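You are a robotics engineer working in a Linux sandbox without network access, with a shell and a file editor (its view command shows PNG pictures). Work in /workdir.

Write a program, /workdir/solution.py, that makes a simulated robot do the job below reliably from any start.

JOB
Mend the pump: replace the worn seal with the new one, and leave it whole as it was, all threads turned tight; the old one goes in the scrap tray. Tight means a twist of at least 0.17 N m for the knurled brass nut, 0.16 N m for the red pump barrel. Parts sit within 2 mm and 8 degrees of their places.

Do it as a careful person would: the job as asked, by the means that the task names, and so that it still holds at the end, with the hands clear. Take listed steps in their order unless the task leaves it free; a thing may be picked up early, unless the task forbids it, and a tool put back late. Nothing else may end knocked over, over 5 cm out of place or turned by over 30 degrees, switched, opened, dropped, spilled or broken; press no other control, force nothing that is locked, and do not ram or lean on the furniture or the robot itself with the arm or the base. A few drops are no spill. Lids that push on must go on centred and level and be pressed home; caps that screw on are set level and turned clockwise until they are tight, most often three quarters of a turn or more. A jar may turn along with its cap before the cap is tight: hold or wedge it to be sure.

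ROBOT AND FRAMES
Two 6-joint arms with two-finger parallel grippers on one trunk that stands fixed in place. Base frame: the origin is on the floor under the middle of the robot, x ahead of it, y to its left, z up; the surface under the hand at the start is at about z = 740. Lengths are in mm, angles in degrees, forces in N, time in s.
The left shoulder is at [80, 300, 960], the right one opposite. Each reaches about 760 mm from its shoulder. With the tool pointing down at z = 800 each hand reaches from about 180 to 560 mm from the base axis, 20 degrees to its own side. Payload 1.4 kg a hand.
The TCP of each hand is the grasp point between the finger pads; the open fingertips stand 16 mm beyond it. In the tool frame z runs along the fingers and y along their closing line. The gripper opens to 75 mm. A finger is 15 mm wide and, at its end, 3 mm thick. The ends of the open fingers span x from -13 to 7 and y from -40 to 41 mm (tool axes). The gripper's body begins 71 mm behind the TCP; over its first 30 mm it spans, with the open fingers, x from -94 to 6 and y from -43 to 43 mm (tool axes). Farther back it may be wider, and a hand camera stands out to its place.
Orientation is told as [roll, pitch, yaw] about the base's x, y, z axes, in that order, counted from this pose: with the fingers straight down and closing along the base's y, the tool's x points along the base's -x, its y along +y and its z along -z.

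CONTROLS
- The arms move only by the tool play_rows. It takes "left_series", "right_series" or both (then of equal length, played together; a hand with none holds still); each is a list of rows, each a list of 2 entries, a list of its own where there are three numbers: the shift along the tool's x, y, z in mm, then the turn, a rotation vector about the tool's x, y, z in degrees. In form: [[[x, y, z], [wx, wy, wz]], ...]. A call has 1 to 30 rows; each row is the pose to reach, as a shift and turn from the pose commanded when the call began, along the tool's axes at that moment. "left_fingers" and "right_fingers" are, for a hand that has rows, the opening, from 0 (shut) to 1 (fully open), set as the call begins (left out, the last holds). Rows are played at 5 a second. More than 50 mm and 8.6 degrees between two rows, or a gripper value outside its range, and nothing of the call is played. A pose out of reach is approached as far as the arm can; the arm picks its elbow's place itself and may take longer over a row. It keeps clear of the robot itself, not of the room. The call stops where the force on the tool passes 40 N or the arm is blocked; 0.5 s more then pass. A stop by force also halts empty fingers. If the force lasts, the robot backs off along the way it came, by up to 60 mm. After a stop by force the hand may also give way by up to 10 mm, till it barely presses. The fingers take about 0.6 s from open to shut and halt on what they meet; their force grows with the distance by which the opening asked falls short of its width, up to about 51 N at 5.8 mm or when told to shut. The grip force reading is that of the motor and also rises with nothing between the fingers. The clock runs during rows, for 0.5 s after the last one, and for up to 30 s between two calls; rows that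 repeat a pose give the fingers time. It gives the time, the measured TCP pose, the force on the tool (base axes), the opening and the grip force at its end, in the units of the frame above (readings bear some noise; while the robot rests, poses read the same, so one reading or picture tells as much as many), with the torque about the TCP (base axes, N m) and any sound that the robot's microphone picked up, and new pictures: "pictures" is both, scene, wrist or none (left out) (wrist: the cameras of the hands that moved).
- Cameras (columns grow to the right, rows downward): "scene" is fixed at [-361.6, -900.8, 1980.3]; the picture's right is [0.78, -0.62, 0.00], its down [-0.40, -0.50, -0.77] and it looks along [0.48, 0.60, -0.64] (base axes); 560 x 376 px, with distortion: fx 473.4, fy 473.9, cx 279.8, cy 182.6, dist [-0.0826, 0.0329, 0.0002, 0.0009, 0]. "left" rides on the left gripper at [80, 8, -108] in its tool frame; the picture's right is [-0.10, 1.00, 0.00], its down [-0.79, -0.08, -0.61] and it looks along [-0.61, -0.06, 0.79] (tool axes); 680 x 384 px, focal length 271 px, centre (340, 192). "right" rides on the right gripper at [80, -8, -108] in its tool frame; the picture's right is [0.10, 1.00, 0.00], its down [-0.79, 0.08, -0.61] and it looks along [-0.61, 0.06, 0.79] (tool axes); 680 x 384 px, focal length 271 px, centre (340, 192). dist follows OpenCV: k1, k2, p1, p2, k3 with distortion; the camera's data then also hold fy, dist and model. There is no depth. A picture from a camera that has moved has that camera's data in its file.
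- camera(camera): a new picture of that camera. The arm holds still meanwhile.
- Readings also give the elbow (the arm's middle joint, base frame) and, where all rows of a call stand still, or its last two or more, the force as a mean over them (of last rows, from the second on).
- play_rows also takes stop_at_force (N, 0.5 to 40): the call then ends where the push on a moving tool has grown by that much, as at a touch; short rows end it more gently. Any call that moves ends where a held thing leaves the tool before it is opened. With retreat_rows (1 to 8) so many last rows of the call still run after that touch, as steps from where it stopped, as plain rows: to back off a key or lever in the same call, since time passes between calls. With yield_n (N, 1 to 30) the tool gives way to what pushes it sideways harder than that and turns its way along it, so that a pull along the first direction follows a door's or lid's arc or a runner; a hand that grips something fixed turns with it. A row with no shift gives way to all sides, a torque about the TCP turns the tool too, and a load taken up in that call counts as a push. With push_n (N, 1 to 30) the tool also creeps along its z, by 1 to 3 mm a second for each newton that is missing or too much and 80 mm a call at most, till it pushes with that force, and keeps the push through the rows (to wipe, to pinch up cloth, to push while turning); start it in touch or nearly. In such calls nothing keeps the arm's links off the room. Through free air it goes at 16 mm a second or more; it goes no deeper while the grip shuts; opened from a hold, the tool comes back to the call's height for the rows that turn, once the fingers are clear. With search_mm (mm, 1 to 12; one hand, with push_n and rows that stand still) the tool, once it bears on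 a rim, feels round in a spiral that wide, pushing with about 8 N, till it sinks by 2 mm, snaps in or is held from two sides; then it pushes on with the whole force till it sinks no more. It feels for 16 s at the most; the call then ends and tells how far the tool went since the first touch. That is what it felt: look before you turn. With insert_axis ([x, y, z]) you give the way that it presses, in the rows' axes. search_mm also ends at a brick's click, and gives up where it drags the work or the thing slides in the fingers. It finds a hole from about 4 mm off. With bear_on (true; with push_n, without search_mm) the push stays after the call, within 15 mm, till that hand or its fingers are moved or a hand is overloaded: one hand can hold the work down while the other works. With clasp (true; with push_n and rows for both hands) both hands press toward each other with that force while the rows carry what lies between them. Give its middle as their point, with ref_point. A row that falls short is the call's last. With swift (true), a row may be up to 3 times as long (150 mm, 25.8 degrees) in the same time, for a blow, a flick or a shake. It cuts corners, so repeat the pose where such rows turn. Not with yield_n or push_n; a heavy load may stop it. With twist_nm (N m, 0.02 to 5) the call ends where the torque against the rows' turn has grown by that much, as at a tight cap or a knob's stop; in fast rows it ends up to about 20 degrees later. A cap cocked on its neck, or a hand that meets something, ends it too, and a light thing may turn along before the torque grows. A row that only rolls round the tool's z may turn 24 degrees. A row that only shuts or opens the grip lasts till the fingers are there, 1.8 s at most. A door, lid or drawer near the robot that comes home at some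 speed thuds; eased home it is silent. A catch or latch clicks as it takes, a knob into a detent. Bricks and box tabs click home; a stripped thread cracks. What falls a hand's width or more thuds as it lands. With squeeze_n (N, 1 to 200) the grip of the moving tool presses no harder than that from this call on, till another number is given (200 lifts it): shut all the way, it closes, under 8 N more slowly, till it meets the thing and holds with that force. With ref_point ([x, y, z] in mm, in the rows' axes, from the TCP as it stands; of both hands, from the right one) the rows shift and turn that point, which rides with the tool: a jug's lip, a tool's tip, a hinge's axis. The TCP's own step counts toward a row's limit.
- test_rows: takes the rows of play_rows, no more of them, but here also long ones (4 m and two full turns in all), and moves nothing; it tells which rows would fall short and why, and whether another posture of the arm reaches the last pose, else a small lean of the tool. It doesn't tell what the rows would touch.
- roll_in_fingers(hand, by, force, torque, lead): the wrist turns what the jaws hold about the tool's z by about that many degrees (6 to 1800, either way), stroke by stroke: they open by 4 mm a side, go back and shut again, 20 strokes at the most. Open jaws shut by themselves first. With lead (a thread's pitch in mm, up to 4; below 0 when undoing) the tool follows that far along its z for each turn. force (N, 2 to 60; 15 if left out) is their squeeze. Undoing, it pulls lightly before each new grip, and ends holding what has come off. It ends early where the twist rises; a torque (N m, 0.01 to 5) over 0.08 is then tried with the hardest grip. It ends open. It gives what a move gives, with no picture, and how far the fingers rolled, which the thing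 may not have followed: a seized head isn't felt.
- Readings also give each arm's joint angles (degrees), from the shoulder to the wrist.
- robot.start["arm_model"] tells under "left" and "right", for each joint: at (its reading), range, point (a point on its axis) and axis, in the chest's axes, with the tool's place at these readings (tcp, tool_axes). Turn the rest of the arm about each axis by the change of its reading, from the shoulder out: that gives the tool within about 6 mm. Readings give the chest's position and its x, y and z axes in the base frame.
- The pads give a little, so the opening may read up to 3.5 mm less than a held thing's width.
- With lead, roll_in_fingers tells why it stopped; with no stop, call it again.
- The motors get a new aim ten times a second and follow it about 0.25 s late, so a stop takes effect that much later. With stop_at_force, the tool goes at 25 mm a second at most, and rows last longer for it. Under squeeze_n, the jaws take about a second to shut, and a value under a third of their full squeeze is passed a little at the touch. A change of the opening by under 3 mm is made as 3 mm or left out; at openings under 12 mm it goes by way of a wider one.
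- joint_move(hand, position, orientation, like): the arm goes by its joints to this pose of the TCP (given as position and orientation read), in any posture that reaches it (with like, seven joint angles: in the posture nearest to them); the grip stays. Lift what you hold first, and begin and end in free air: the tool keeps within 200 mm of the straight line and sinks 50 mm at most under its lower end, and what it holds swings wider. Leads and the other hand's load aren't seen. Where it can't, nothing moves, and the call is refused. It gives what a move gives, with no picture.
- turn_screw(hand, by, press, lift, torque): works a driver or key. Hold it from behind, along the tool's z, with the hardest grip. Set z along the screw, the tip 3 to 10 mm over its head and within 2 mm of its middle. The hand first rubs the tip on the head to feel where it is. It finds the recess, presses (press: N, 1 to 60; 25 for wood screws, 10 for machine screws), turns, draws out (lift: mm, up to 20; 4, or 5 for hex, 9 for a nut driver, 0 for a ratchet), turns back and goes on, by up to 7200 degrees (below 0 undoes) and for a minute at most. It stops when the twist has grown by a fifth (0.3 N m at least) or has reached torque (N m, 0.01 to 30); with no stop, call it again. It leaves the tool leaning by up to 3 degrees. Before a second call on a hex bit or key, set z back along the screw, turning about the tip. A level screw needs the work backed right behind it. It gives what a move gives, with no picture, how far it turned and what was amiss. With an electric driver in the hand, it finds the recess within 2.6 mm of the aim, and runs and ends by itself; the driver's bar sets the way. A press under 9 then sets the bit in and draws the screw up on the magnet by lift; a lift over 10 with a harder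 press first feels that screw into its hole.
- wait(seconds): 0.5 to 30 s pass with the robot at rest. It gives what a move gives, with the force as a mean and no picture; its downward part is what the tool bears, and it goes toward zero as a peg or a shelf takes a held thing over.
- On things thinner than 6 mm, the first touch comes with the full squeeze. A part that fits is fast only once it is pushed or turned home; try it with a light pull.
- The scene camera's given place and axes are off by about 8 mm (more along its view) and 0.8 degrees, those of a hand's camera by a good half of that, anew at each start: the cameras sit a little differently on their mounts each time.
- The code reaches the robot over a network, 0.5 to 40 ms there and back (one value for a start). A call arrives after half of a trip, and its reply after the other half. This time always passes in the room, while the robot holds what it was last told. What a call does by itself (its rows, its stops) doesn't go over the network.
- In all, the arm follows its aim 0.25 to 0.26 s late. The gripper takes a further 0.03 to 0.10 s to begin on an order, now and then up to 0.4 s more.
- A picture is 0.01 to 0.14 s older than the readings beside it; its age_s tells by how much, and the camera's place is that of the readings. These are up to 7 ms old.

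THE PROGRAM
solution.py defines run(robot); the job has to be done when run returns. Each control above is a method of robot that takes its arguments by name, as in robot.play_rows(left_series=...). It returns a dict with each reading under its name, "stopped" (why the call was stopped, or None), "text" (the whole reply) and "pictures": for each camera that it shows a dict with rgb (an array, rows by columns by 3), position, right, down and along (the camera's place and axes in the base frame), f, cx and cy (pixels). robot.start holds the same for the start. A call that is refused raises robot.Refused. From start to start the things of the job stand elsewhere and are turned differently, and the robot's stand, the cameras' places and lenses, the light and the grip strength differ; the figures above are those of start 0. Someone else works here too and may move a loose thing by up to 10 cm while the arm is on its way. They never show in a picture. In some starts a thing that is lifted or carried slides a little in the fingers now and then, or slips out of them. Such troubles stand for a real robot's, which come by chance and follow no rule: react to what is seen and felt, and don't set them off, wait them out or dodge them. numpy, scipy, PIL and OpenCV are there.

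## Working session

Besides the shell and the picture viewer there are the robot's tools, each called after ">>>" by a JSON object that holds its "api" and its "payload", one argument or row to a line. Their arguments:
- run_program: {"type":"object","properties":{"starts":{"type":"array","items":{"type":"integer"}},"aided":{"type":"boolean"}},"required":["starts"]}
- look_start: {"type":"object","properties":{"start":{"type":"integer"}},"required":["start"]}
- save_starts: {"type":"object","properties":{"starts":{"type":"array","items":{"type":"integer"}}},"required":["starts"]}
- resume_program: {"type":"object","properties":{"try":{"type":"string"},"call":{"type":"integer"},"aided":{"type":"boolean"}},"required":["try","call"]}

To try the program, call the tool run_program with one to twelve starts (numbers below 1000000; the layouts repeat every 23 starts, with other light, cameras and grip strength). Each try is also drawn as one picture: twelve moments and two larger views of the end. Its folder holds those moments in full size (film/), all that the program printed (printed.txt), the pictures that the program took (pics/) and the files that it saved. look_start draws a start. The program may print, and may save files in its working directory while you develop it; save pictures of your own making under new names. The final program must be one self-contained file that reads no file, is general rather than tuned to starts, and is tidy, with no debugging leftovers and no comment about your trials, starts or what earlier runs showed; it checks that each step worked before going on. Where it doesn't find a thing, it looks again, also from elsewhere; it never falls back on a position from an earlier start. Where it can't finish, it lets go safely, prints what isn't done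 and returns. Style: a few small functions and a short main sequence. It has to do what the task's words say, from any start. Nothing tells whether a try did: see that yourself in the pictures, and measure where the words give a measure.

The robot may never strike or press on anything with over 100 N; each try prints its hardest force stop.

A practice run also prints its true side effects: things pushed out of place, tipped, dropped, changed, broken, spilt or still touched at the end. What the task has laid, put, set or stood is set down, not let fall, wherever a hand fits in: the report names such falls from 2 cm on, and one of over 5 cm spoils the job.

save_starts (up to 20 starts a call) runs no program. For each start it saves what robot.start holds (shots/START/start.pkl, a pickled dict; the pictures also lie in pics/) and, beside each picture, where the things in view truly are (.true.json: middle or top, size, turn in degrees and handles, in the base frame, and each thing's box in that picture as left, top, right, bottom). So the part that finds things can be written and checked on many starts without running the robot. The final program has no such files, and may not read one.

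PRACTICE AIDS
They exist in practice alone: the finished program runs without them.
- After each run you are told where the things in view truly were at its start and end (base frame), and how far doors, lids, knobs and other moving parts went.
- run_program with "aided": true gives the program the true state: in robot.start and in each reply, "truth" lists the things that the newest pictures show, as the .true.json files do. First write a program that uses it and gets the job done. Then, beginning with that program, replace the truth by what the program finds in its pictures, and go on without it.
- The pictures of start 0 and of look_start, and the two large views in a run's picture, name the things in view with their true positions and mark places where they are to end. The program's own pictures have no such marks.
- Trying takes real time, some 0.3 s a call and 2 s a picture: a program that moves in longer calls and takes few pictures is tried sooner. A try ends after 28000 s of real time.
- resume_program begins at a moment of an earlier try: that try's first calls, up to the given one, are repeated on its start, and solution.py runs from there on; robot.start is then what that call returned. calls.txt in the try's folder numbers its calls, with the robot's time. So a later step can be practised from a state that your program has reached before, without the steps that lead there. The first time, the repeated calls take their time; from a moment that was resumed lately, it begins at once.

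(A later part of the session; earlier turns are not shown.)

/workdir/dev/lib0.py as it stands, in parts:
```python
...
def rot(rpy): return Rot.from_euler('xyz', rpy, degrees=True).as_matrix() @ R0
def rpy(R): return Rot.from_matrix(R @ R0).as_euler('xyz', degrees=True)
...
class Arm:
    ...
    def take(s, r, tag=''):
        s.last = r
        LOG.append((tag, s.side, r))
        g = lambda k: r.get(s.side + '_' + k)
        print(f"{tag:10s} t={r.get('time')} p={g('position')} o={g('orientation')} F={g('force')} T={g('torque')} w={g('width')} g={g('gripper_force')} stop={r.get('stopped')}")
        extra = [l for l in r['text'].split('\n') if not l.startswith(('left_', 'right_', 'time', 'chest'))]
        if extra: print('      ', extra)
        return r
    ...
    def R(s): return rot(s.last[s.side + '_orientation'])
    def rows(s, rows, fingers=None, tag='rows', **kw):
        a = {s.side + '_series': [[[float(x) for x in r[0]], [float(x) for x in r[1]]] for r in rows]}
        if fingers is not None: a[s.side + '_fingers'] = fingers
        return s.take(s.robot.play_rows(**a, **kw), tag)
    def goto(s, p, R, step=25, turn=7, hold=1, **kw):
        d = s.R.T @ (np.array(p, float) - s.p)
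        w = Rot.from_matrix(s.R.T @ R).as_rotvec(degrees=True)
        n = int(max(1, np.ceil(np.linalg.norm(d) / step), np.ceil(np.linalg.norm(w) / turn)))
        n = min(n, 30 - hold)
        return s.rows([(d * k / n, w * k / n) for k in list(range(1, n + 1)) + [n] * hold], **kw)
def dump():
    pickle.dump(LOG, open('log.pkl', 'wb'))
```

>>> {"api": "run_program", "payload": {
  "starts": [1],
  "aided": true
}}

```text
start 1: the program ran to its end; ended at 12 s after 13 calls; force stops 0; side effects: none; picture: runs/003_start1/film.png
truly, at the start (base frame, mm): new seal middle [538.0, 7.0, 745.0], turned -40.0 degrees; red pump barrel middle [477.0, 105.0, 854.0], turned -90.0 degrees; scrap top [358.0, -49.0, 744.0], turned 162.0 degrees; brush wheel middle [437.0, -290.0, 756.0], turned -75.0 degrees; front orange clip middle [432.0, -433.0, 776.0], turned to 80.0 degrees (shut 0.0, open 80.0); brush wheel middle [517.0, -300.0, 756.0], turned -84.0 degrees; paddle wheel middle [512.0, -235.0, 756.0], turned -100.0 degrees; black handle middle [470.0, -180.0, 751.0], turned -86.0 degrees; blue cleaner tub middle [461.0, -425.0, 764.0], turned -90.0 degrees; back orange clip middle [512.0, -433.0, 776.0], turned to 80.0 degrees (shut 0.0, open 80.0); yellow sponge middle [437.0, -550.0, 767.0], turned -76.0 degrees; scrap tray middle [358.0, -49.0, 751.0], turned 162.0 degrees; leaflet middle [726.0, -425.0, 873.0], turned -90.0 degrees; clear cleaner lid middle [517.0, -615.0, 758.0], turned -87.0 degrees; leaflet middle [739.0, 32.0, 873.0], turned -96.0 degrees
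truly, at the end (base frame, mm): new seal middle [538.0, 7.0, 745.0], turned -40.0 degrees; red pump barrel middle [477.0, 105.0, 854.0], turned -90.0 degrees; scrap top [358.0, -49.0, 744.0], turned 162.0 degrees; brush wheel middle [437.0, -290.0, 756.0], turned -75.0 degrees; front orange clip middle [432.0, -433.0, 776.0], turned to 80.0 degrees (shut 0.0, open 80.0); brush wheel middle [517.0, -300.0, 756.0], turned -84.0 degrees; paddle wheel middle [512.0, -235.0, 756.0], turned -100.0 degrees; black handle middle [470.0, -180.0, 751.0], turned -86.0 degrees; blue cleaner tub middle [461.0, -425.0, 764.0], turned -90.0 degrees; back orange clip middle [512.0, -433.0, 776.0], turned to 80.0 degrees (shut 0.0, open 80.0); leaflet middle [739.0, 32.0, 873.0], turned -96.0 degrees; yellow sponge middle [437.0, -550.0, 767.0], turned -76.0 degrees; scrap tray middle [358.0, -49.0, 751.0], turned 162.0 degrees; leaflet middle [726.0, -425.0, 873.0], turned -90.0 degrees; clear cleaner lid middle [517.0, -615.0, 758.0], turned -87.0 degrees
truly, parts that move: front orange clip turns from 0 (shut) to 80 (open) degrees: 80 at the start, 80 to 80 on the way, 80 at the end; back orange clip turns from 0 (shut) to 80 (open) degrees: 80 at the start, 80 to 80 on the way, 80 at the end
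, approached as far as the arm can: row 6 (row 6: the arm is stretched; short by 23.0 mm and 0.0 degrees)', "left joints allow a turn about the tool's z of: [0.0, -10.0]"]
rows       t=9.0 p=[597.1, 84.0, 938.7] o=[1.8, -38.1, -0.5] F=[4.1, -3.5, 0.1] T=[0.02, -0.01, 0.07] w=74.9 g=0.0 stop=None
       ["left joints allow a turn about the tool's z of: [140.0, -100.0]"]
rows       t=10.0 p=[563.1, 91.3, 972.4] o=[0.6, -29.0, -0.5] F=[-2.9, 0.8, -0.6] T=[0.04, -0.13, -0.03] w=74.9 g=0.0 stop=None
       ["left hand out of reach, approached as far as the arm can: row 2 (row 2: the arm can't take that pose from this posture; short by 4.0 mm and 1.0 degrees)", "left joints allow a turn about the tool's z of: [0.0, -90.0]"]
rows       t=10.7 p=[560.5, 92.4, 969.0] o=[0.6, -27.9, -0.5] F=[0.5, -1.1, 1.2] T=[0.05, -0.06, -0.02] w=74.9 g=0.1 stop=None
       ["left hand out of reach, approached as far as the arm can: row 1 (row 1: the arm can't take that pose from this posture; short by 15.0 mm and 5.0 degrees)", "left joints allow a turn about the tool's z of: [0.0, -90.0]"]
1020 every row is in reach
1040 left hand would fall short: row 1 (row 1: the arm can't take that pose from this posture; short by 21.0 mm and 0.0 degrees; no clear posture reaches the last pose from here; it does with the tool turned by [-13.0, 0.0, -7.0] degrees about the base axes)
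1060 left hand would fall short: row 1 (row 1: the arm can't take that pose from this posture; short by 47.0 mm and 0.0 degrees; no clear posture reaches the last pose from here; it does with the tool turned by [-13.0, 0.0, -7.0] degrees about the base axes)
1080 left hand would fall short: row 1 (row 1: the arm can't take that pose from this posture; short by 57.0 mm and 0.0 degrees; no clear posture reaches the last pose from here; it does with the tool turned by [-13.0, 0.0, -7.0] degrees about the base axes)
1100 left hand would fall short: row 1 (row 1: the arm can't take that pose from this posture; short by 86.0 mm and 0.0 degrees; no clear posture reaches the last pose from here; it does with the tool turned by [-13.0, 0.0, -7.0] degrees about the base axes)
rows       t=11.6 p=[546.6, 94.4, 958.6] o=[0.9, -23.7, -0.7] F=[-3.6, 0.7, -1.7] T=[0.05, -0.1, -0.05] w=74.9 g=0.0 stop=None
       ["left hand out of reach, approached as far as the arm can: row 1 (row 1: the arm can't take that pose from this posture; short by 9.0 mm and 4.0 degrees)", "left joints allow a turn about the tool's z of: [0.0, 0.0]"]
```

```bash
cd /workdir/runs/003_start1; ls . pics; cat printed.txt | cut -c1-330 | head -20; cat calls.txt | cut -c1-200
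```

```text
.:
calls.txt
film
film.png
log.pkl
pics
printed.txt
solution.py

pics:
000_left.json
000_left.png
000_right.json
000_right.png
000_scene.json
000_scene.png
001_left.json
001_left.png
002_left.json
002_left.png
003_left.json
003_left.png
005_left.json
005_left.png
006_left.json
006_left.png
007_left.json
007_left.png
007_scene.json
007_scene.png
008_left.json
008_left.png
014_left.json
014_left.png
dict_keys(['new seal', 'red pump barrel', 'scrap', 'brush wheel', 'front orange clip', 'paddle wheel', 'black handle', 'blue cleaner tub', 'back orange clip', 'yellow sponge', 'scrap tray', 'leaflet', 'clear cleaner lid'])
rows       t=1.8 p=[400.6, 253.3, 976.5] o=[0.3, 0.0, -0.1] F=[1.2, -0.1, -1.7] T=[0.04, -0.05, -0.04] w=74.9 g=0.1 stop=None
       ["left joints allow a turn about the tool's z of: [130.0, -110.0]"]
rows       t=4.1 p=[519.9, 162.5, 1009.7] o=[-0.6, -48.8, 0.3] F=[4.0, -0.6, 1.0] T=[-0.04, 0.08, -0.08] w=74.9 g=0.0 stop=None
       ["left joints allow a turn about the tool's z of: [130.0, -100.0]"]
rows       t=5.7 p=[596.3, 141.3, 1039.7] o=[-1.2, -51.7, 1.1] F=[-12.2, 2.9, -4.6] T=[-0.09, -0.11, 0.04] w=74.9 g=0.1 stop=None
       ["left joints allow a turn about the tool's z of: [130.0, -100.0]"]
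rows       t=7.4 p=[601.3, 33.2, 1037.8] o=[-0.1, -50.9, -0.1] F=[-1.3, 2.0, 0.2] T=[-0.01, 0.0, -0.08] w=74.9 g=0.1 stop=None
       ['left hand out of reach, approached as far as the arm can: row 6 (row 6: the arm is stretched; short by 23.0 mm and 0.0 degrees)', "left joints allow a turn about the tool's z of: [0.0, -10.0]"]
rows       t=9.0 p=[597.1, 84.0, 938.7] o=[1.8, -38.1, -0.5] F=[4.1, -3.5, 0.1] T=[0.02, -0.01, 0.07] w=74.9 g=0.0 stop=None
       ["left joints allow a turn about the tool's z of: [140.0, -100.0]"]
rows       t=10.0 p=[563.1, 91.3, 972.4] o=[0.6, -29.0, -0.5] F=[-2.9, 0.8, -0.6] T=[0.04, -0.13, -0.03] w=74.9 g=0.0 stop=None
       ["left hand out of reach, approached as far as the arm can: row 2 (row 2: the arm can't take that pose from this posture; short by 4.0 mm and 1.0 degrees)", "left joints allow a turn about the tool's z of: [0.0, -90.0]"]
rows       t=10.7 p=[560.5, 92.4, 969.0] o=[0.6, -27.9, -0.5] F=[0.5, -1.1, 1.2] T=[0.05, -0.06, -0.02] w=74.9 g=0.1 stop=None
       ["left hand out of reach, approached as far as the arm can: row 1 (row 1: the arm can't take that pose from this posture; short by 15.0 mm and 5.0 degrees)", "left joints allow a turn about the tool's z of: [0.0, -90.0]"]
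1020 every row is in reach
1040 left hand would fall short: row 1 (row 1: the arm can't take that pose from this posture; short by 21.0 mm and 0.0 degrees; no clear posture reaches the last pose from here; it does with the tool turned by [-13.0, 0.0, -7.0] degrees about the base axes)
1060 left hand would fall short: row 1 (row 1: the arm can't take that pose from this posture; short by 47.0 mm and 0.0 degrees; no clear posture reaches the last pose from here; it does with the tool turned by [-13.0, 0.0, -7.0] degrees about the base axes)
1080 left hand would fall short: row 1 (row 1: the arm can't take that pose from this posture; short by 57.0 mm and 0.0 degrees; no clear posture reaches the last pose from here; it does with the tool turned by [-13.0, 0.0, -7.0] degrees about the base axes)
1100 left hand would fall short: row 1 (row 1: the arm can't take that pose from this posture; short by 86.0 mm and 0.0 degrees; no clear posture reaches the last pose from here; it does with the tool turned by [-13.0, 0.0, -7.0] degrees about the base axes)
1 1.8 s play_rows
2 4.1 s play_rows
3 5.7 s play_rows
4 7.4 s play_rows
5 9.0 s play_rows
6 10.0 s play_rows
7 10.7 s play_rows
8 10.8 s test_rows
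9 10.8 s test_rows
10 10.8 s test_rows
11 10.9 s test_rows
12 10.9 s test_rows
13 11.6 s play_rows
```

View /workdir/runs/003_start1/film.png

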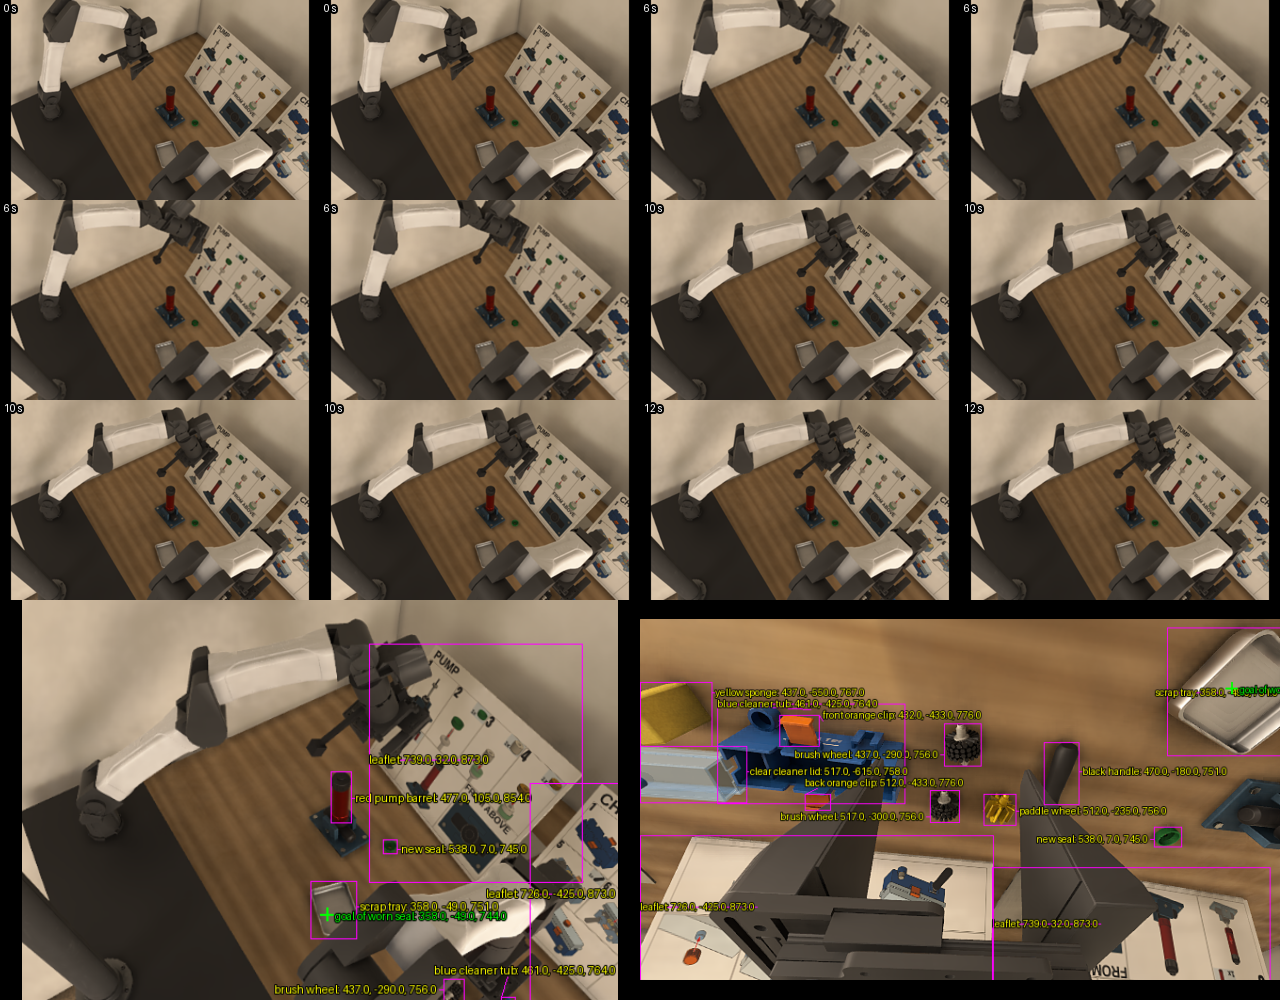

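```bash
cd /workdir/runs/003_start1; python3 -c "
from PIL import Image
ims=[Image.open(f'pics/{s:03d}_left.png').rotate(180) for s in [2,3,5,6]]
W,H=680,384
o=Image.new('RGB',(W*2,H*2))
for k,i in enumerate(ims): o.paste(i,((k%2)*W,(k//2)*H))
o.resize((int(W*2*1.4),int(H*2*1.4)),Image.LANCZOS).save('/tmp/a.png')
"
```

```text
(no output)
```

View /tmp/a.png

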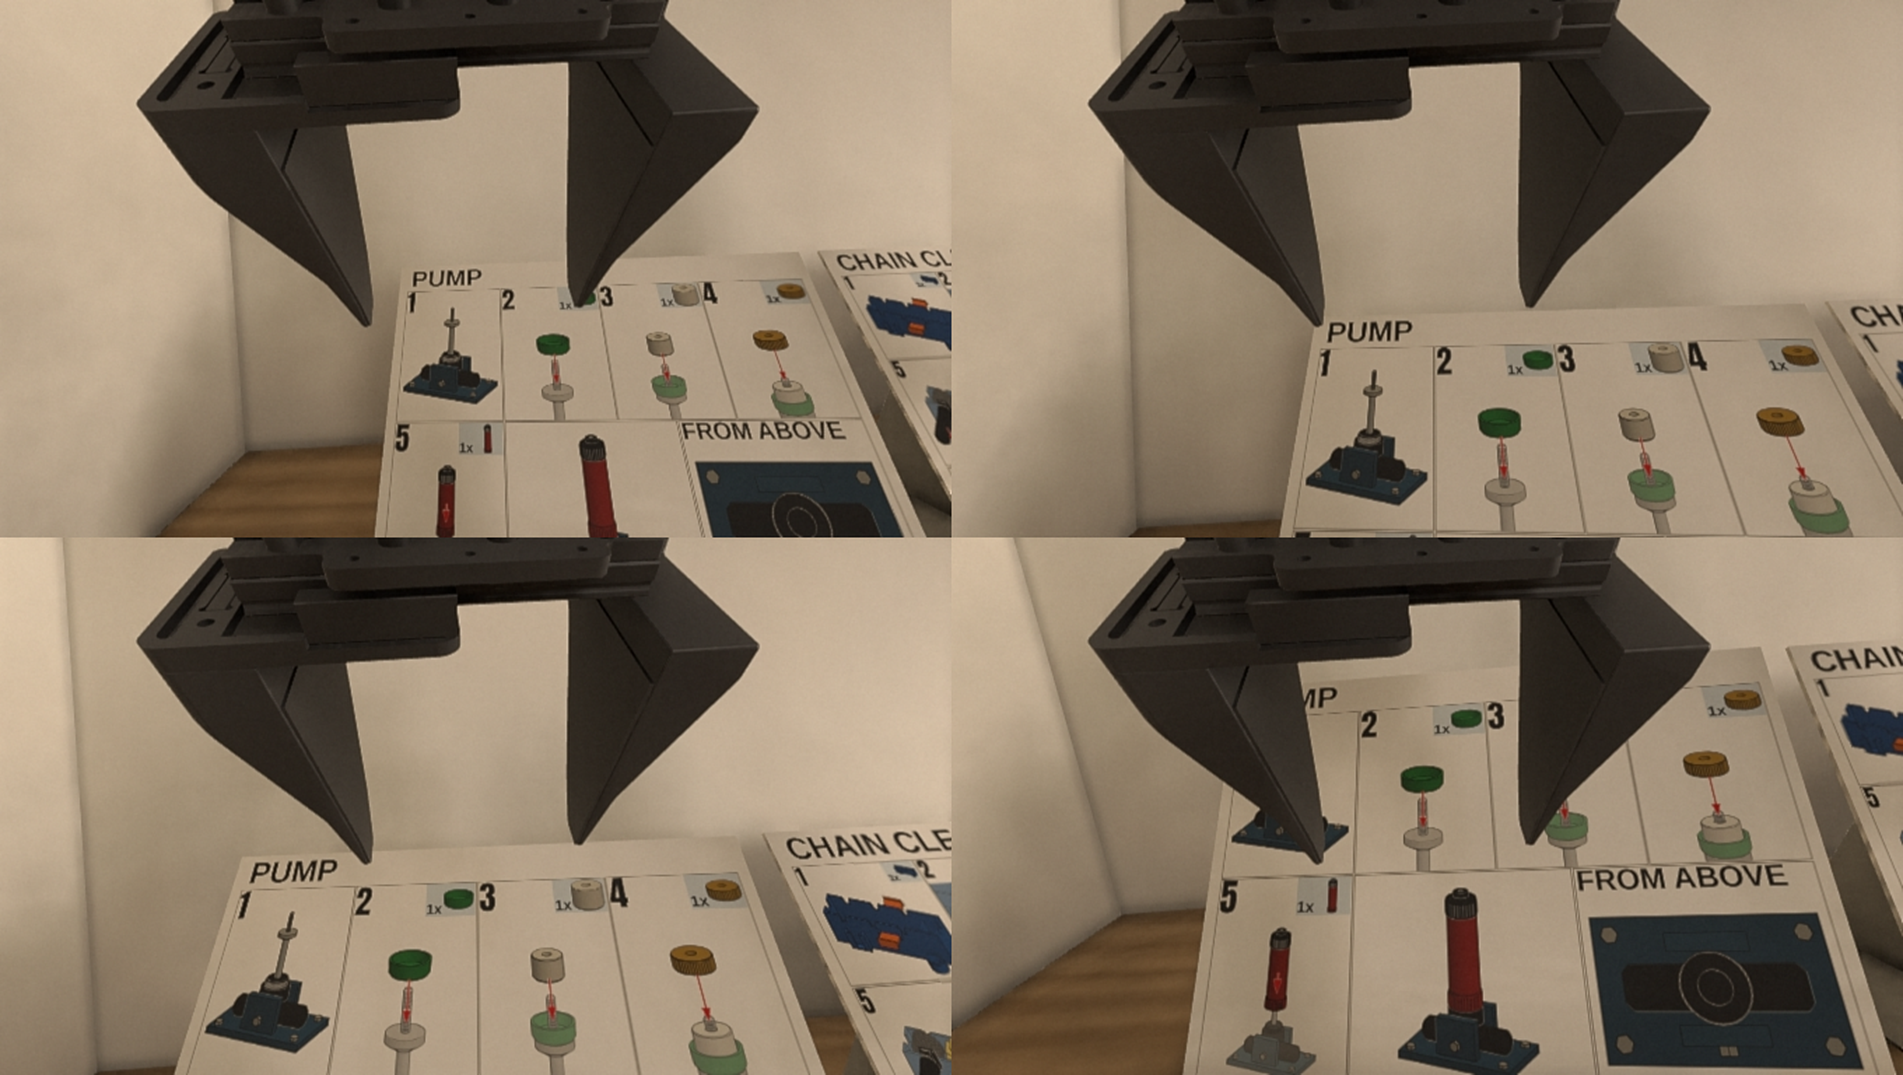

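```bash
cd /workdir/dev; cat > kin.py <<'EOF'
import numpy as np, pickle
from scipy.spatial.transform import Rotation as Rot
from scipy.optimize import least_squares
from lib0 import rot, rpy
d=pickle.load(open('/workdir/shots/1/start.pkl','rb'))
M=d['arm_model']
def fk(side,q):
    m=M[side]; R=np.eye(3); t=np.zeros(3)
    for i in range(7):
        a=np.array(m['axis'][i]); 
        if not a.any(): continue
        a=a/np.linalg.norm(a)
        Ri=Rot.from_rotvec(a*np.radians(q[i]-m['at'][i])).as_matrix(); p=np.array(m['point'][i])
        t=t+R@(p-Ri@p); R=R@Ri
    return R@np.array(m['tcp'])+t+[0,0,960], R@np.array(m['tool_axes']).T
def ik(side,p,R,q0=None,free_roll=False):
    m=M[side]; idx=[0,1,3,4,5,6]
    lo=np.array(m['range'])[idx,0]; hi=np.array(m['range'])[idx,1]
    q0=np.array(m['at'] if q0 is None else q0)
    def f(x):
        q=np.zeros(7); q[idx]=x
        P,Q=fk(side,q)
        e=np.cross(Q[:,2],R[:,2]) if free_roll else Rot.from_matrix(R.T@Q).as_rotvec()
        return np.r_[P-p,300*e]
    r=least_squares(f,np.clip(q0[idx],lo+.1,hi-.1),bounds=(lo,hi))
    q=np.zeros(7); q[idx]=r.x
    return q,np.linalg.norm(r.fun)
if __name__=='__main__':
    log=pickle.load(open('/workdir/runs/003_start1/log.pkl','rb'))
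    for tag,s,r in log:
        P,Q=fk(s,r['left_joint angles']); print(r['left_joint angles'],np.round(P-r['left_position'],1),np.round(rpy(Q)-r['left_orientation'],1))
    for xy in [(477,205),(477,105),(477,55),(527,155),(400,105),(350,150)]:
      for side in ['left','right']:
        out=[]
        for z in range(760,1100,10):
            q,e=ik(side,np.r_[xy,z],rot([0,0,0]),free_roll=True)
            if e<0.5: out.append((z,np.round(q)))
        print(xy,side,(out[0],out[-1]) if out else None)
EOF
python3 kin.py
```

```text
[7.1, 26.1, 0.0, 73.2, 80.7, 90.3, 7.0] [ 0.1 -0.3 -0.1] [ 0. -0. -0.]
[20.5, 13.6, 0.0, 93.3, 26.0, 104.9, 14.0] [-0.1  0.2  0.2] [-0.  -0.1  0. ]
[20.0, 30.5, 0.0, 64.7, 34.7, 105.2, 13.3] [-0.5 -0.3  0.4] [ 0.  -0.  -0.1]
[31.2, 56.3, 0.0, 18.8, 58.4, 113.5, 20.8] [ 0.1 -0.4 -0.3] [ 0.  0. -0.]
[25.2, 51.2, 0.0, 45.2, 48.7, 106.6, 20.0] [-0.1 -0.2  0.5] [-0.  -0.1 -0.1]
[24.5, 58.8, 0.0, 19.4, 75.1, 102.0, 21.3] [0.3 0.1 0.4] [ 0.  -0.1 -0. ]
[24.4, 59.1, 0.0, 19.3, 75.9, 101.5, 21.5] [ 0.  -0.4  0.5] [-0.1 -0.1  0.1]
[24.3, 59.3, 0.0, 20.4, 78.7, 100.1, 21.8] [-0.1  0.2  0.4] [ 0.  -0.  -0.1]
(477, 205) left ((760, array([ 9., 54.,  0., 76., 49., 90., 42.])), (990, array([  7.,  32.,   0.,  61.,  87.,  90., 114.])))
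(477, 205) right None
(477, 105) left ((760, array([ 20.,  51.,   0.,  83.,  46.,  90., 109.])), (970, array([ 20.,  41.,   0.,  51.,  88.,  90., 114.])))
(477, 105) right None
(477, 55) left ((760, array([ 26.,  56.,   0.,  73.,  51.,  90., 109.])), (950, array([ 26.,  47.,   0.,  45.,  88.,  90., 118.])))
(477, 55) right ((760, array([ 36.,  78.,   0.,  30.,  73.,  90., 112.])), (820, array([ 36.,  77.,   0.,  17.,  86.,  90., 117.])))
(527, 155) left ((760, array([12., 66.,  0., 54., 61., 90., 68.])), (940, array([ 13.,  50.,   0.,  43.,  88.,  90., 115.])))
(527, 155) right None
(400, 105) left ((760, array([26., 47.,  0., 90., 43., 90., 38.])), (1010, array([ 24.,  25.,   0.,  67.,  88.,  90., 103.])))
(400, 105) right ((760, array([ 45.,  72.,   0.,  42.,  66.,  90., 100.])), (880, array([ 46.,  66.,   0.,  26.,  88.,  90., 117.])))
(350, 150) left ((760, array([ 26.,  38.,   0., 108.,  34.,  90.,  12.])), (1030, array([20., 11.,  0., 81., 88., 90., 96.])))
(350, 150) right ((760, array([ 53.,  73.,   0.,  38.,  68.,  90., 104.])), (860, array([ 53.,  70.,   0.,  22.,  88.,  90., 115.])))
```

```bash
cd /workdir/dev; python3 -c "
import pickle, numpy as np
for s in range(23):
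    d=pickle.load(open(f'/workdir/shots/{s}/start.pkl','rb'))
    m=d['arm_model']['left']; r=d['arm_model']['right']
    print(s,m['at'],m['point'][0],m['point'][1],r['point'][0],d['left_elbow'], d['pictures']['left']['f'],d['pictures']['right']['f'],d['pictures']['left']['cx'],d['pictures']['left']['cy'],d['pictures']['left'].get('dist'))
"
```

```text
0 [-0.34, 26.42, 0.01, 93.3, 59.62, 89.2, -0.44] [60.0, 300.0, -40.9] [80.0, 300.1, 0.0] [60.0, -300.0, -40.9] [196.9, 300.9, 1196.0] 271.1 271.1 340.0 192.0 None
1 [0.15, 26.46, 0.01, 93.45, 59.75, 90.59, -0.53] [60.0, 300.0, -40.9] [80.0, 299.9, 0.0] [60.0, -300.0, -40.9] [197.9, 300.1, 1196.1] 271.1 271.1 340.0 192.0 None
2 [-0.45, 26.48, 0.01, 93.34, 59.48, 89.94, -0.51] [60.0, 300.0, -40.9] [80.0, 300.1, 0.0] [60.0, -300.0, -40.9] [197.9, 301.1, 1195.9] 271.1 271.1 340.0 192.0 None
3 [-0.37, 26.5, 0.01, 93.25, 59.72, 90.76, -0.49] [60.0, 300.0, -40.9] [80.0, 300.1, 0.0] [60.0, -300.0, -40.9] [198.0, 300.9, 1195.9] 271.1 271.1 340.0 192.0 None
4 [0.4, 26.45, 0.01, 93.42, 59.62, 90.49, -0.32] [60.0, 300.0, -40.9] [80.0, 299.8, 0.0] [60.0, -300.0, -40.9] [198.0, 298.9, 1195.8] 271.1 271.1 340.0 192.0 None
5 [-0.33, 26.31, 0.01, 92.56, 62.41, 89.23, -0.51] [60.0, 300.0, -40.9] [80.0, 300.1, 0.0] [60.0, -300.0, -40.9] [197.2, 301.0, 1197.2] 271.1 271.1 340.0 192.0 None
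6 [0.52, 26.47, 0.01, 93.27, 59.37, 90.43, -0.43] [60.0, 300.0, -40.9] [80.0, 299.8, 0.0] [60.0, -300.0, -40.9] [197.9, 299.0, 1196.0] 271.1 271.1 340.0 192.0 None
7 [-0.47, 26.46, 0.01, 93.49, 59.74, 89.29, -0.35] [60.0, 300.0, -40.9] [80.0, 300.1, 0.0] [60.0, -300.0, -40.9] [198.1, 301.1, 1196.1] 271.1 271.1 340.0 192.0 None
8 [-0.32, 26.13, 0.01, 92.49, 61.05, 89.49, -0.41] [60.0, 300.0, -40.9] [80.0, 300.1, 0.0] [60.0, -300.0, -40.9] [195.9, 301.0, 1197.1] 271.1 271.1 340.0 192.0 None
9 [0.46, 26.54, 0.01, 93.32, 58.96, 89.3, -0.48] [60.0, 300.0, -40.9] [80.0, 299.8, 0.0] [60.0, -300.0, -40.9] [197.9, 299.1, 1196.1] 271.1 271.1 340.0 192.0 None
10 [0.41, 26.54, 0.01, 93.26, 58.76, 90.41, -0.33] [60.0, 300.0, -40.9] [80.0, 299.8, 0.0] [60.0, -300.0, -40.9] [197.8, 298.9, 1196.0] 271.1 271.1 340.0 192.0 None
11 [-0.07, 26.48, 0.01, 93.42, 59.59, 90.04, -0.37] [60.0, 300.0, -40.9] [80.0, 300.0, 0.0] [60.0, -300.0, -40.9] [197.9, 300.1, 1195.9] 271.1 271.1 340.0 192.0 None
12 [0.2, 26.5, 0.01, 93.24, 59.33, 89.94, -0.48] [60.0, 300.0, -40.9] [80.0, 299.9, 0.0] [60.0, -300.0, -40.9] [198.1, 299.1, 1196.0] 271.1 271.1 340.0 192.0 None
13 [0.24, 26.53, 0.01, 93.35, 58.78, 90.67, -0.5] [60.0, 300.0, -40.9] [80.0, 299.9, 0.0] [60.0, -300.0, -40.9] [198.0, 298.9, 1196.1] 271.1 271.1 340.0 192.0 None
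14 [-0.09, 26.45, 0.01, 93.64, 58.91, 90.09, -0.4] [60.0, 300.0, -40.9] [80.0, 300.0, 0.0] [60.0, -300.0, -40.9] [197.9, 300.0, 1196.2] 271.1 271.1 340.0 192.0 None
15 [-0.08, 26.18, 0.01, 92.64, 62.44, 89.66, -0.35] [60.0, 300.0, -40.9] [80.0, 300.0, 0.0] [60.0, -300.0, -40.9] [196.1, 299.9, 1197.0] 271.1 271.1 340.0 192.0 None
16 [0.1, 26.52, 0.01, 93.43, 59.53, 90.6, -0.41] [60.0, 300.0, -40.9] [80.0, 299.9, 0.0] [60.0, -300.0, -40.9] [198.2, 300.0, 1196.0] 271.1 271.1 340.0 192.0 None
17 [-0.61, 26.41, 0.01, 93.39, 59.5, 89.21, -0.53] [60.0, 300.0, -40.9] [80.0, 300.2, 0.0] [60.0, -300.0, -40.9] [196.9, 301.1, 1196.0] 271.1 271.1 340.0 192.0 None
18 [0.4, 26.62, 0.01, 93.4, 59.33, 90.16, -0.46] [60.0, 300.0, -40.9] [80.0, 299.8, 0.0] [60.0, -300.0, -40.9] [197.9, 299.0, 1196.1] 271.1 271.1 340.0 192.0 None
19 [0.24, 26.52, 0.01, 93.38, 59.71, 90.64, -0.38] [60.0, 300.0, -40.9] [80.0, 299.9, 0.0] [60.0, -300.0, -40.9] [197.9, 299.0, 1196.1] 271.1 271.1 340.0 192.0 None
20 [0.35, 26.44, 0.01, 92.83, 62.5, 89.23, -0.34] [60.0, 300.0, -40.9] [80.0, 299.9, 0.0] [60.0, -300.0, -40.9] [197.9, 299.0, 1196.0] 271.1 271.1 340.0 192.0 None
21 [0.7, 26.52, 0.01, 93.42, 58.89, 90.82, -0.41] [60.0, 300.0, -40.9] [80.0, 299.7, 0.0] [60.0, -300.0, -40.9] [197.9, 298.2, 1195.9] 271.1 271.1 340.0 192.0 None
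22 [-0.35, 26.42, 0.01, 93.35, 59.65, 89.29, -0.38] [60.0, 300.0, -40.9] [80.0, 300.1, 0.0] [60.0, -300.0, -40.9] [197.0, 301.2, 1195.9] 271.1 271.1 340.0 192.0 None
```

```bash
cd /workdir/dev; cat > reach.py <<'EOF'
from kin import *
for xy in [(477,205),(477,105),(477,55),(527,155)]:
    print(xy)
    for z in (860,880,900,920,940,960,980,1000):
        ok=[]
        for yaw in range(-160,130,10):
            q0=np.array([20,45,0,60,75,90,np.clip(yaw+20,-110,110)])
            q,e=ik('left',np.r_[xy,z],rot([0,0,yaw]),q0)
            ok.append('#' if e<.5 and q[3]>22 else '.')
        print(z,''.join(ok[:16])+'|'+''.join(ok[16:]))
print('table')
for xy in [(539,-72),(581,14),(507,-90),(423,-151),(552,-31),(575,188),(432,-113)]:
    for z in (760,800):
        ok=[]
        for yaw in range(-160,130,10):
            q0=np.array([20,45,0,60,75,90,np.clip(yaw+20,-110,110)])
            q,e=ik('left',np.r_[xy,z],rot([0,0,yaw]),q0)
            ok.append('#' if e<.5 and q[3]>22 else '.')
        print(xy,z,''.join(ok[:16])+'|'+''.join(ok[16:]))
EOF
python3 reach.py
```

```text
(477, 205)
860 ...#############|############.
880 ...#############|############.
900 ...#############|############.
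920 ...#############|############.
940 ...###########..|############.
960 ...######.......|.....#######.
980 ...###..........|........####.
1000 ................|.............
(477, 105)
860 ..##############|##########...
880 ..##############|##########...
900 ..#########.....|.#########...
920 ..######........|....######...
940 ..####..........|......####...
960 ..##............|........##...
980 ................|.............
1000 ................|.............
(477, 55)
860 .########.......|..########...
880 .#######........|...#######...
900 .#####..........|.....#####...
920 .###............|......####...
940 .##.............|........##...
960 ................|.............
980 ................|.............
1000 ................|.............
(527, 155)
860 ...######.......|....#######..
880 ...#####........|.....######..
900 ...####.........|.......####..
920 ...##...........|........###..
940 ................|..........#..
960 ................|.............
980 ................|.............
1000 ................|.............
table
(539, -72) 760 ................|.............
(539, -72) 800 ................|.............
(581, 14) 760 ................|.............
(581, 14) 800 ................|.............
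(507, -90) 760 ................|.............
(507, -90) 800 ................|.............
(423, -151) 760 ................|.............
(423, -151) 800 ................|.............
(552, -31) 760 ................|.............
(552, -31) 800 ................|.............
(575, 188) 760 ...####.........|........####.
(575, 188) 800 ...###..........|........####.
(432, -113) 760 ................|.............
(432, -113) 800 ................|.............
```

```bash
cd /workdir/dev; sed -i "s/extra = \[l for l in r\['text'\].split('\\\\n') if not l.startswith(('left_', 'right_', 'time', 'chest'))\]/extra = [l for l in r['text'].split('\\\\n') if not l.startswith(('left_', 'right_', 'time', 'chest', 'left joints allow', 'right joints allow'))]/" lib0.py; grep -n extra lib0.py; cat > e2.py <<'EOF'
def run(robot):
    L = Arm(robot, 'left')
    th = {t['name']: t for t in robot.start['truth']}
    c = np.array(th['red pump barrel']['centre'])
    P = lambda dx, dy, z: [c[0] + dx, c[1] + dy, z]
    L.goto(P(-60, 100, 900), rot([0, 0, -25]), pictures='wrist')
    L.goto(P(-60, 60, 820), rot([0, 0, -25]), pictures='wrist')
    L.goto(P(-90, 0, 820), rot([0, 0, 0]), pictures='wrist')
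    L.goto(P(-70, 0, 950), rot([0, 0, 0]), pictures='wrist')
    L.goto(P(-40, 0, 955), rot([0, 0, 40]), pictures='wrist')
    L.goto(P(0, 0, 950), rot([0, 0, 80]), pictures='wrist')
    L.goto(P(0, 0, 950), rot([0, 0, 80]), pictures='wrist')
    L.goto(P(0, 0, 895), rot([0, 0, 60]), pictures='wrist')
    L.goto(P(0, 0, 895), rot([0, 0, 60]), pictures='both')
    L.rows([([0, 0, 0], [0, 0, 0])] * 5, fingers=0, squeeze_n=30, pictures='wrist')
    r = L.take(robot.roll_in_fingers(hand='left', by=-360, force=40, lead=-1.5, torque=1.0), 'roll')
    L.rows([([0, 0, 0], [0, 0, 0])], pictures='both')
    r = L.take(robot.roll_in_fingers(hand='left', by=-1080, force=40, lead=-1.5), 'roll')
    L.rows([([0, 0, 0], [0, 0, 0])], pictures='both')
    dump()
EOF
cat lib0.py e2.py > ../solution.py
```

```text
15:        extra = [l for l in r['text'].split('\n') if not l.startswith(('left_', 'right_', 'time', 'chest', 'left joints allow', 'right joints allow'))]
16:        if extra: print('      ', extra)
```

>>> {"api": "run_program", "payload": {
  "starts": [1],
  "aided": true
}}

```text
start 1: the program ran to its end; ended at 66 s after 14 calls; force stops 1, the hardest at 49 N; side effects: pp barrel is still touched; picture: runs/004_start1/film.png
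truly, at the start (base frame, mm): new seal middle [538.0, 7.0, 745.0], turned -40.0 degrees; red pump barrel middle [477.0, 105.0, 854.0], turned -90.0 degrees; scrap top [358.0, -49.0, 744.0], turned 162.0 degrees; brush wheel middle [437.0, -290.0, 756.0], turned -75.0 degrees; front orange clip middle [432.0, -433.0, 776.0], turned to 80.0 degrees (shut 0.0, open 80.0); brush wheel middle [517.0, -300.0, 756.0], turned -84.0 degrees; paddle wheel middle [512.0, -235.0, 756.0], turned -100.0 degrees; black handle middle [470.0, -180.0, 751.0], turned -86.0 degrees; blue cleaner tub middle [461.0, -425.0, 764.0], turned -90.0 degrees; back orange clip middle [512.0, -433.0, 776.0], turned to 80.0 degrees (shut 0.0, open 80.0); yellow sponge middle [437.0, -550.0, 767.0], turned -76.0 degrees; scrap tray middle [358.0, -49.0, 751.0], turned 162.0 degrees; leaflet middle [726.0, -425.0, 873.0], turned -90.0 degrees; clear cleaner lid middle [517.0, -615.0, 758.0], turned -87.0 degrees; leaflet middle [739.0, 32.0, 873.0], turned -96.0 degrees
truly, at the end (base frame, mm): new seal middle [538.0, 7.0, 745.0], turned -40.0 degrees; red pump barrel middle [477.0, 105.0, 854.0], turned -88.0 degrees; scrap top [358.0, -49.0, 744.0], turned 162.0 degrees; brush wheel middle [437.0, -290.0, 756.0], turned -75.0 degrees; front orange clip middle [432.0, -433.0, 776.0], turned to 80.0 degrees (shut 0.0, open 80.0); brush wheel middle [517.0, -300.0, 756.0], turned -84.0 degrees; paddle wheel middle [512.0, -235.0, 756.0], turned -100.0 degrees; black handle middle [470.0, -180.0, 751.0], turned -86.0 degrees; blue cleaner tub middle [461.0, -425.0, 764.0], turned -90.0 degrees; back orange clip middle [512.0, -433.0, 776.0], turned to 80.0 degrees (shut 0.0, open 80.0);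 scrap tray middle [358.0, -49.0, 751.0], turned 162.0 degrees; yellow sponge middle [437.0, -550.0, 767.0], turned -76.0 degrees; leaflet middle [739.0, 32.0, 873.0], turned -96.0 degrees; leaflet middle [726.0, -425.0, 873.0], turned -90.0 degrees; clear cleaner lid middle [517.0, -615.0, 758.0], turned -87.0 degrees
truly, parts that move: front orange clip turns from 0 (shut) to 80 (open) degrees: 80 at the start, 80 to 80 on the way, 80 at the end; back orange clip turns from 0 (shut) to 80 (open) degrees: 80 at the start, 80 to 80 on the way, 80 at the end
stopped in row 4 (left hand): the force on the tool passed its limit at 49 N (the readings are from after the stop); the commanded pose is now the measured one
       ['stops so far: 1, the hardest at 49 N', 'stopped in row 4 (left hand): the force on the tool passed its limit at 49 N (the readings are from after the stop); the commanded pose is now the measured one']
rows       t=5.9 p=[412.1, 103.2, 943.8] o=[-1.1, -1.5, 0.3] F=[-7.2, 4.7, -2.5] T=[-0.02, 0.0, -0.1] w=74.9 g=0.1 stop=None
       ['stops so far: 1, the hardest at 49 N']
rows       t=7.9 p=[435.1, 101.9, 954.9] o=[0.0, 0.3, 39.3] F=[-8.6, 2.4, -2.8] T=[-0.02, -0.08, -0.11] w=74.9 g=0.0 stop=None
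       ['stops so far: 1, the hardest at 49 N']
rows       t=9.8 p=[476.9, 103.7, 951.1] o=[0.1, 0.1, 80.1] F=[-5.4, 1.5, -1.8] T=[-0.04, -0.04, -0.06] w=74.9 g=0.2 stop=None
       ['stops so far: 1, the hardest at 49 N']
rows       t=10.8 p=[477.3, 104.6, 951.2] o=[0.0, 0.2, 80.2] F=[-1.8, -0.3, 0.6] T=[0.0, -0.01, -0.02] w=74.9 g=0.0 stop=None
       ['stops so far: 1, the hardest at 49 N']
rows       t=12.1 p=[476.7, 105.4, 897.7] o=[-0.1, 0.1, 60.9] F=[-4.8, 0.7, 0.3] T=[-0.03, 0.03, 0.05] w=74.9 g=0.0 stop=None
       ['stops so far: 1, the hardest at 49 N']
rows       t=13.1 p=[475.5, 105.8, 892.6] o=[0.5, 0.2, 60.2] F=[-5.0, 0.9, 0.5] T=[0.01, 0.04, 0.06] w=74.9 g=0.0 stop=None
       ['stops so far: 1, the hardest at 49 N']
rows       t=16.3 p=[476.1, 105.9, 889.6] o=[0.6, 0.2, 59.8] F=[-0.2, 0.0, 0.4] T=[-0.04, 0.0, 0.03] w=34.7 g=28.3 stop=None
       ['stops so far: 1, the hardest at 49 N']
roll       t=43.0 p=[473.6, 111.8, 869.6] o=[1.6, -0.9, 97.7] F=[4.0, -1.9, 1.8] T=[0.09, -0.01, -0.04] w=33.5 g=38.2 stop=the arm has no room for the strokes
       ['stops so far: 1, the hardest at 49 N', 'fingers rolled: -3.0', 'strokes: 3', 'stopped: the arm has no room for the strokes']
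rows       t=43.7 p=[473.6, 111.9, 869.5] o=[1.6, -0.8, 97.7] F=[4.3, -1.6, 1.3] T=[0.12, -0.19, 0.04] w=33.5 g=29.2 stop=None
       ['stops so far: 1, the hardest at 49 N']
roll       t=65.6 p=[466.6, 129.3, 859.0] o=[3.4, -4.6, 98.2] F=[-0.4, 0.6, 0.5] T=[0.0, 0.05, -0.01] w=0.0 g=36.6 stop=the grip shut on nothing
       ['stops so far: 1, the hardest at 49 N', 'fingers rolled: -1.0', 'strokes: 1', 'stopped: the grip shut on nothing']
rows       t=66.3 p=[466.6, 129.3, 859.0] o=[3.4, -4.6, 98.2] F=[-0.1, -0.5, -0.2] T=[-0.04, 0.04, -0.03] w=0.0 g=37.1 stop=None
       ['stops so far: 1, the hardest at 49 N']
```

```bash
cd /workdir/runs/004_start1; head -8 printed.txt | cut -c1-200; ls pics | grep png | tr '\n' ' '; cat > /workdir/dev/mont.py <<'EOF'
import sys, glob
from PIL import Image, ImageDraw
# usage: mont.py out cols scale files...
out, cols, sc = sys.argv[1], int(sys.argv[2]), float(sys.argv[3])
fs = sys.argv[4:]
ims = []
for f in fs:
    crop = None
    if '@' in f: f, c = f.split('@'); crop = tuple(int(x) for x in c.split(','))
    i = Image.open(f).convert('RGB')
    if crop: i = i.crop(crop)
    i = i.resize((int(i.size[0]*sc), int(i.size[1]*sc)), Image.LANCZOS)
    ImageDraw.Draw(i).text((3, 3), f.split('/')[-1], fill=(255, 255, 0))
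    ims.append(i)
W = max(i.size[0] for i in ims); H = max(i.size[1] for i in ims)
o = Image.new('RGB', (W*cols, H*((len(ims)+cols-1)//cols)))
for k, i in enumerate(ims): o.paste(i, ((k % cols)*W, (k//cols)*H))
o.save(out)
EOF
python3 /workdir/dev/mont.py /tmp/a.png 3 0.8 $(ls pics/*_left.png | tail -12)
```

```text
rows       t=1.6 p=[417.6, 206.9, 901.1] o=[0.2, -0.6, -24.2] F=[-5.2, 1.5, -1.9] T=[0.03, -0.06, 0.06] w=74.9 g=0.1 stop=None
rows       t=3.1 p=[419.0, 183.1, 866.3] o=[0.0, -0.9, -25.3] F=[-6.2, 12.4, 19.1] T=[-2.25, -1.45, -0.02] w=74.1 g=0.0 stop=None
rows       t=4.4 p=[391.9, 169.6, 876.8] o=[2.7, 3.1, -9.9] F=[0.6, -0.6, 3.1] T=[0.15, 0.05, -0.07] w=74.9 g=0.1 stop=stopped in row 4 (left hand): the force on the tool passed its limit at 49 N (the
       ['stops so far: 1, the hardest at 49 N', 'stopped in row 4 (left hand): the force on the tool passed its limit at 49 N (the readings are from after the stop); the commanded pose is now the meas
rows       t=5.9 p=[412.1, 103.2, 943.8] o=[-1.1, -1.5, 0.3] F=[-7.2, 4.7, -2.5] T=[-0.02, 0.0, -0.1] w=74.9 g=0.1 stop=None
       ['stops so far: 1, the hardest at 49 N']
rows       t=7.9 p=[435.1, 101.9, 954.9] o=[0.0, 0.3, 39.3] F=[-8.6, 2.4, -2.8] T=[-0.02, -0.08, -0.11] w=74.9 g=0.0 stop=None
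       ['stops so far: 1, the hardest at 49 N']
000_left.png 000_right.png 000_scene.png 001_left.png 002_left.png 003_left.png 004_left.png 006_left.png 007_left.png 008_left.png 009_left.png 011_left.png 011_scene.png 012_left.png 015_left.png 015_scene.png 018_left.png 018_scene.png 
```

View /tmp/a.png

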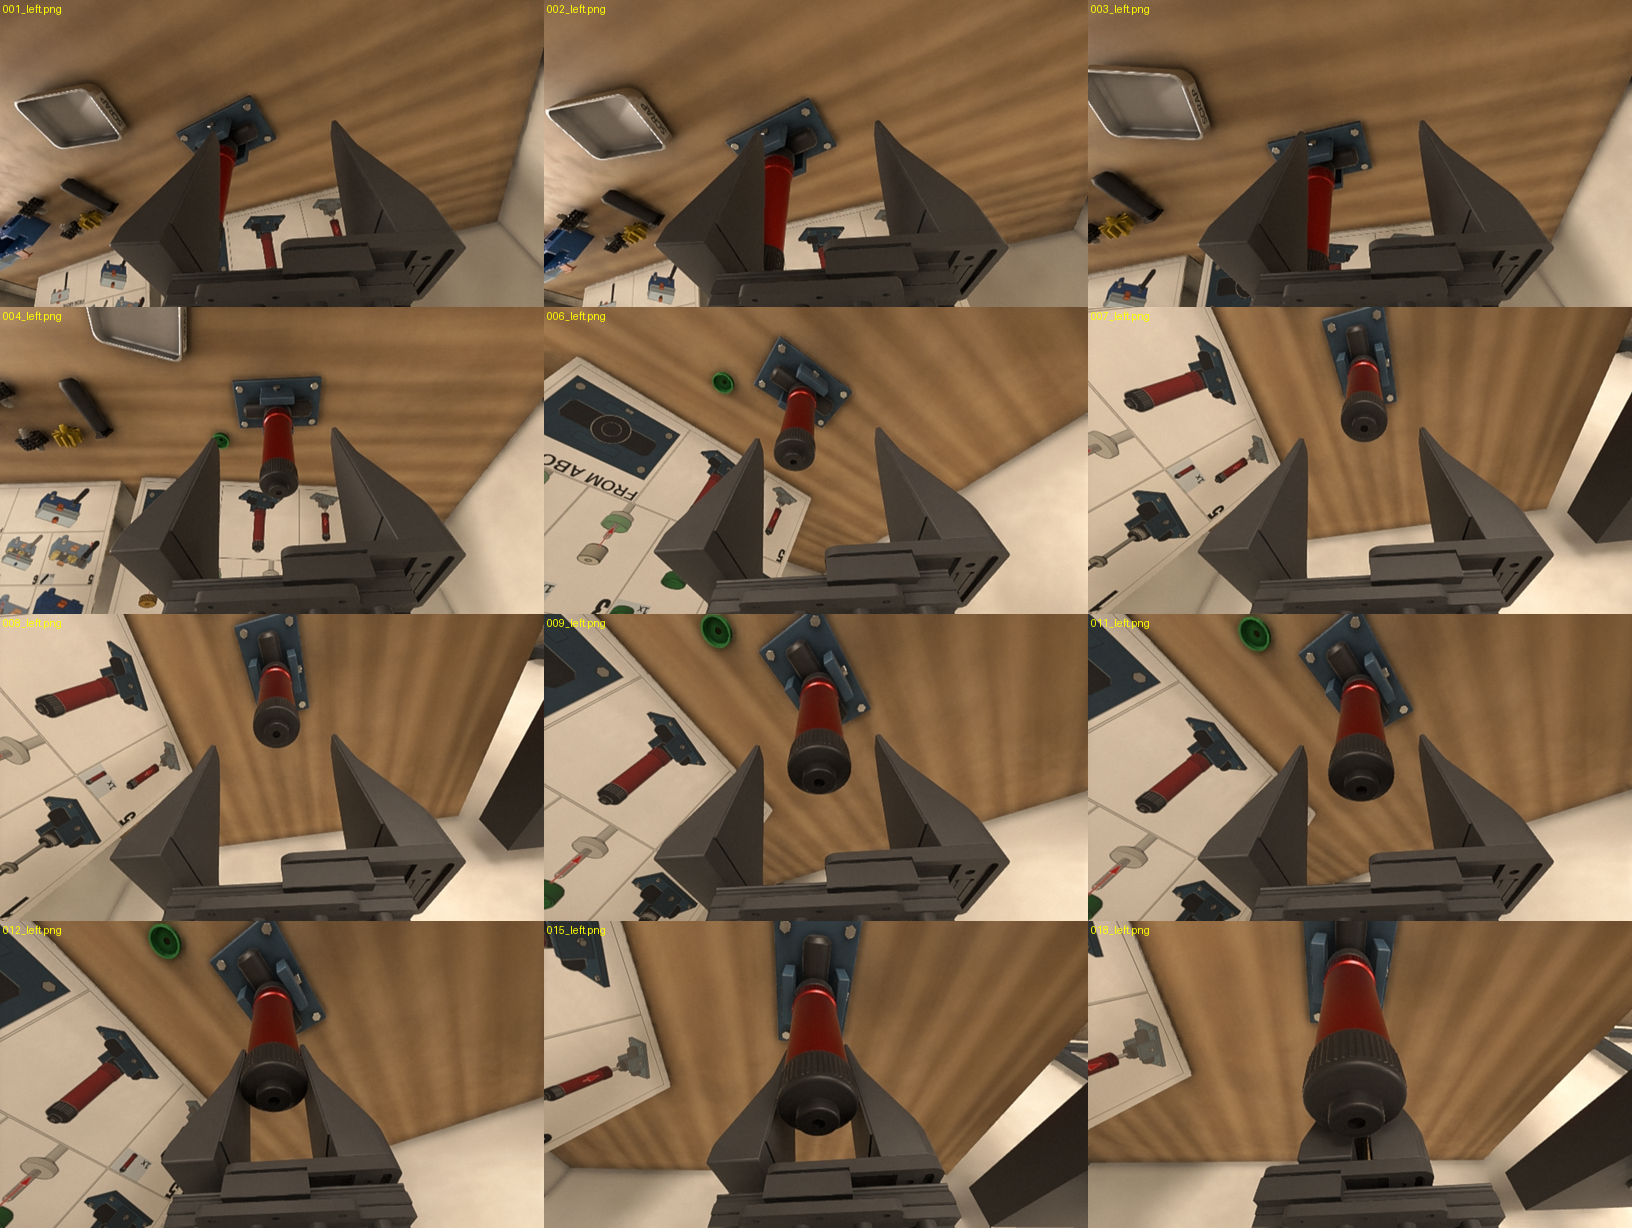

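```bash
cd /workdir/runs/004_start1; python3 /workdir/dev/mont.py /tmp/a.png 2 4.2 pics/004_left.png@260,70,440,250 pics/006_left.png@230,30,410,210 pics/002_left.png@210,100,390,280 pics/009_left.png@250,0,430,180
```

```text
(no output)
```

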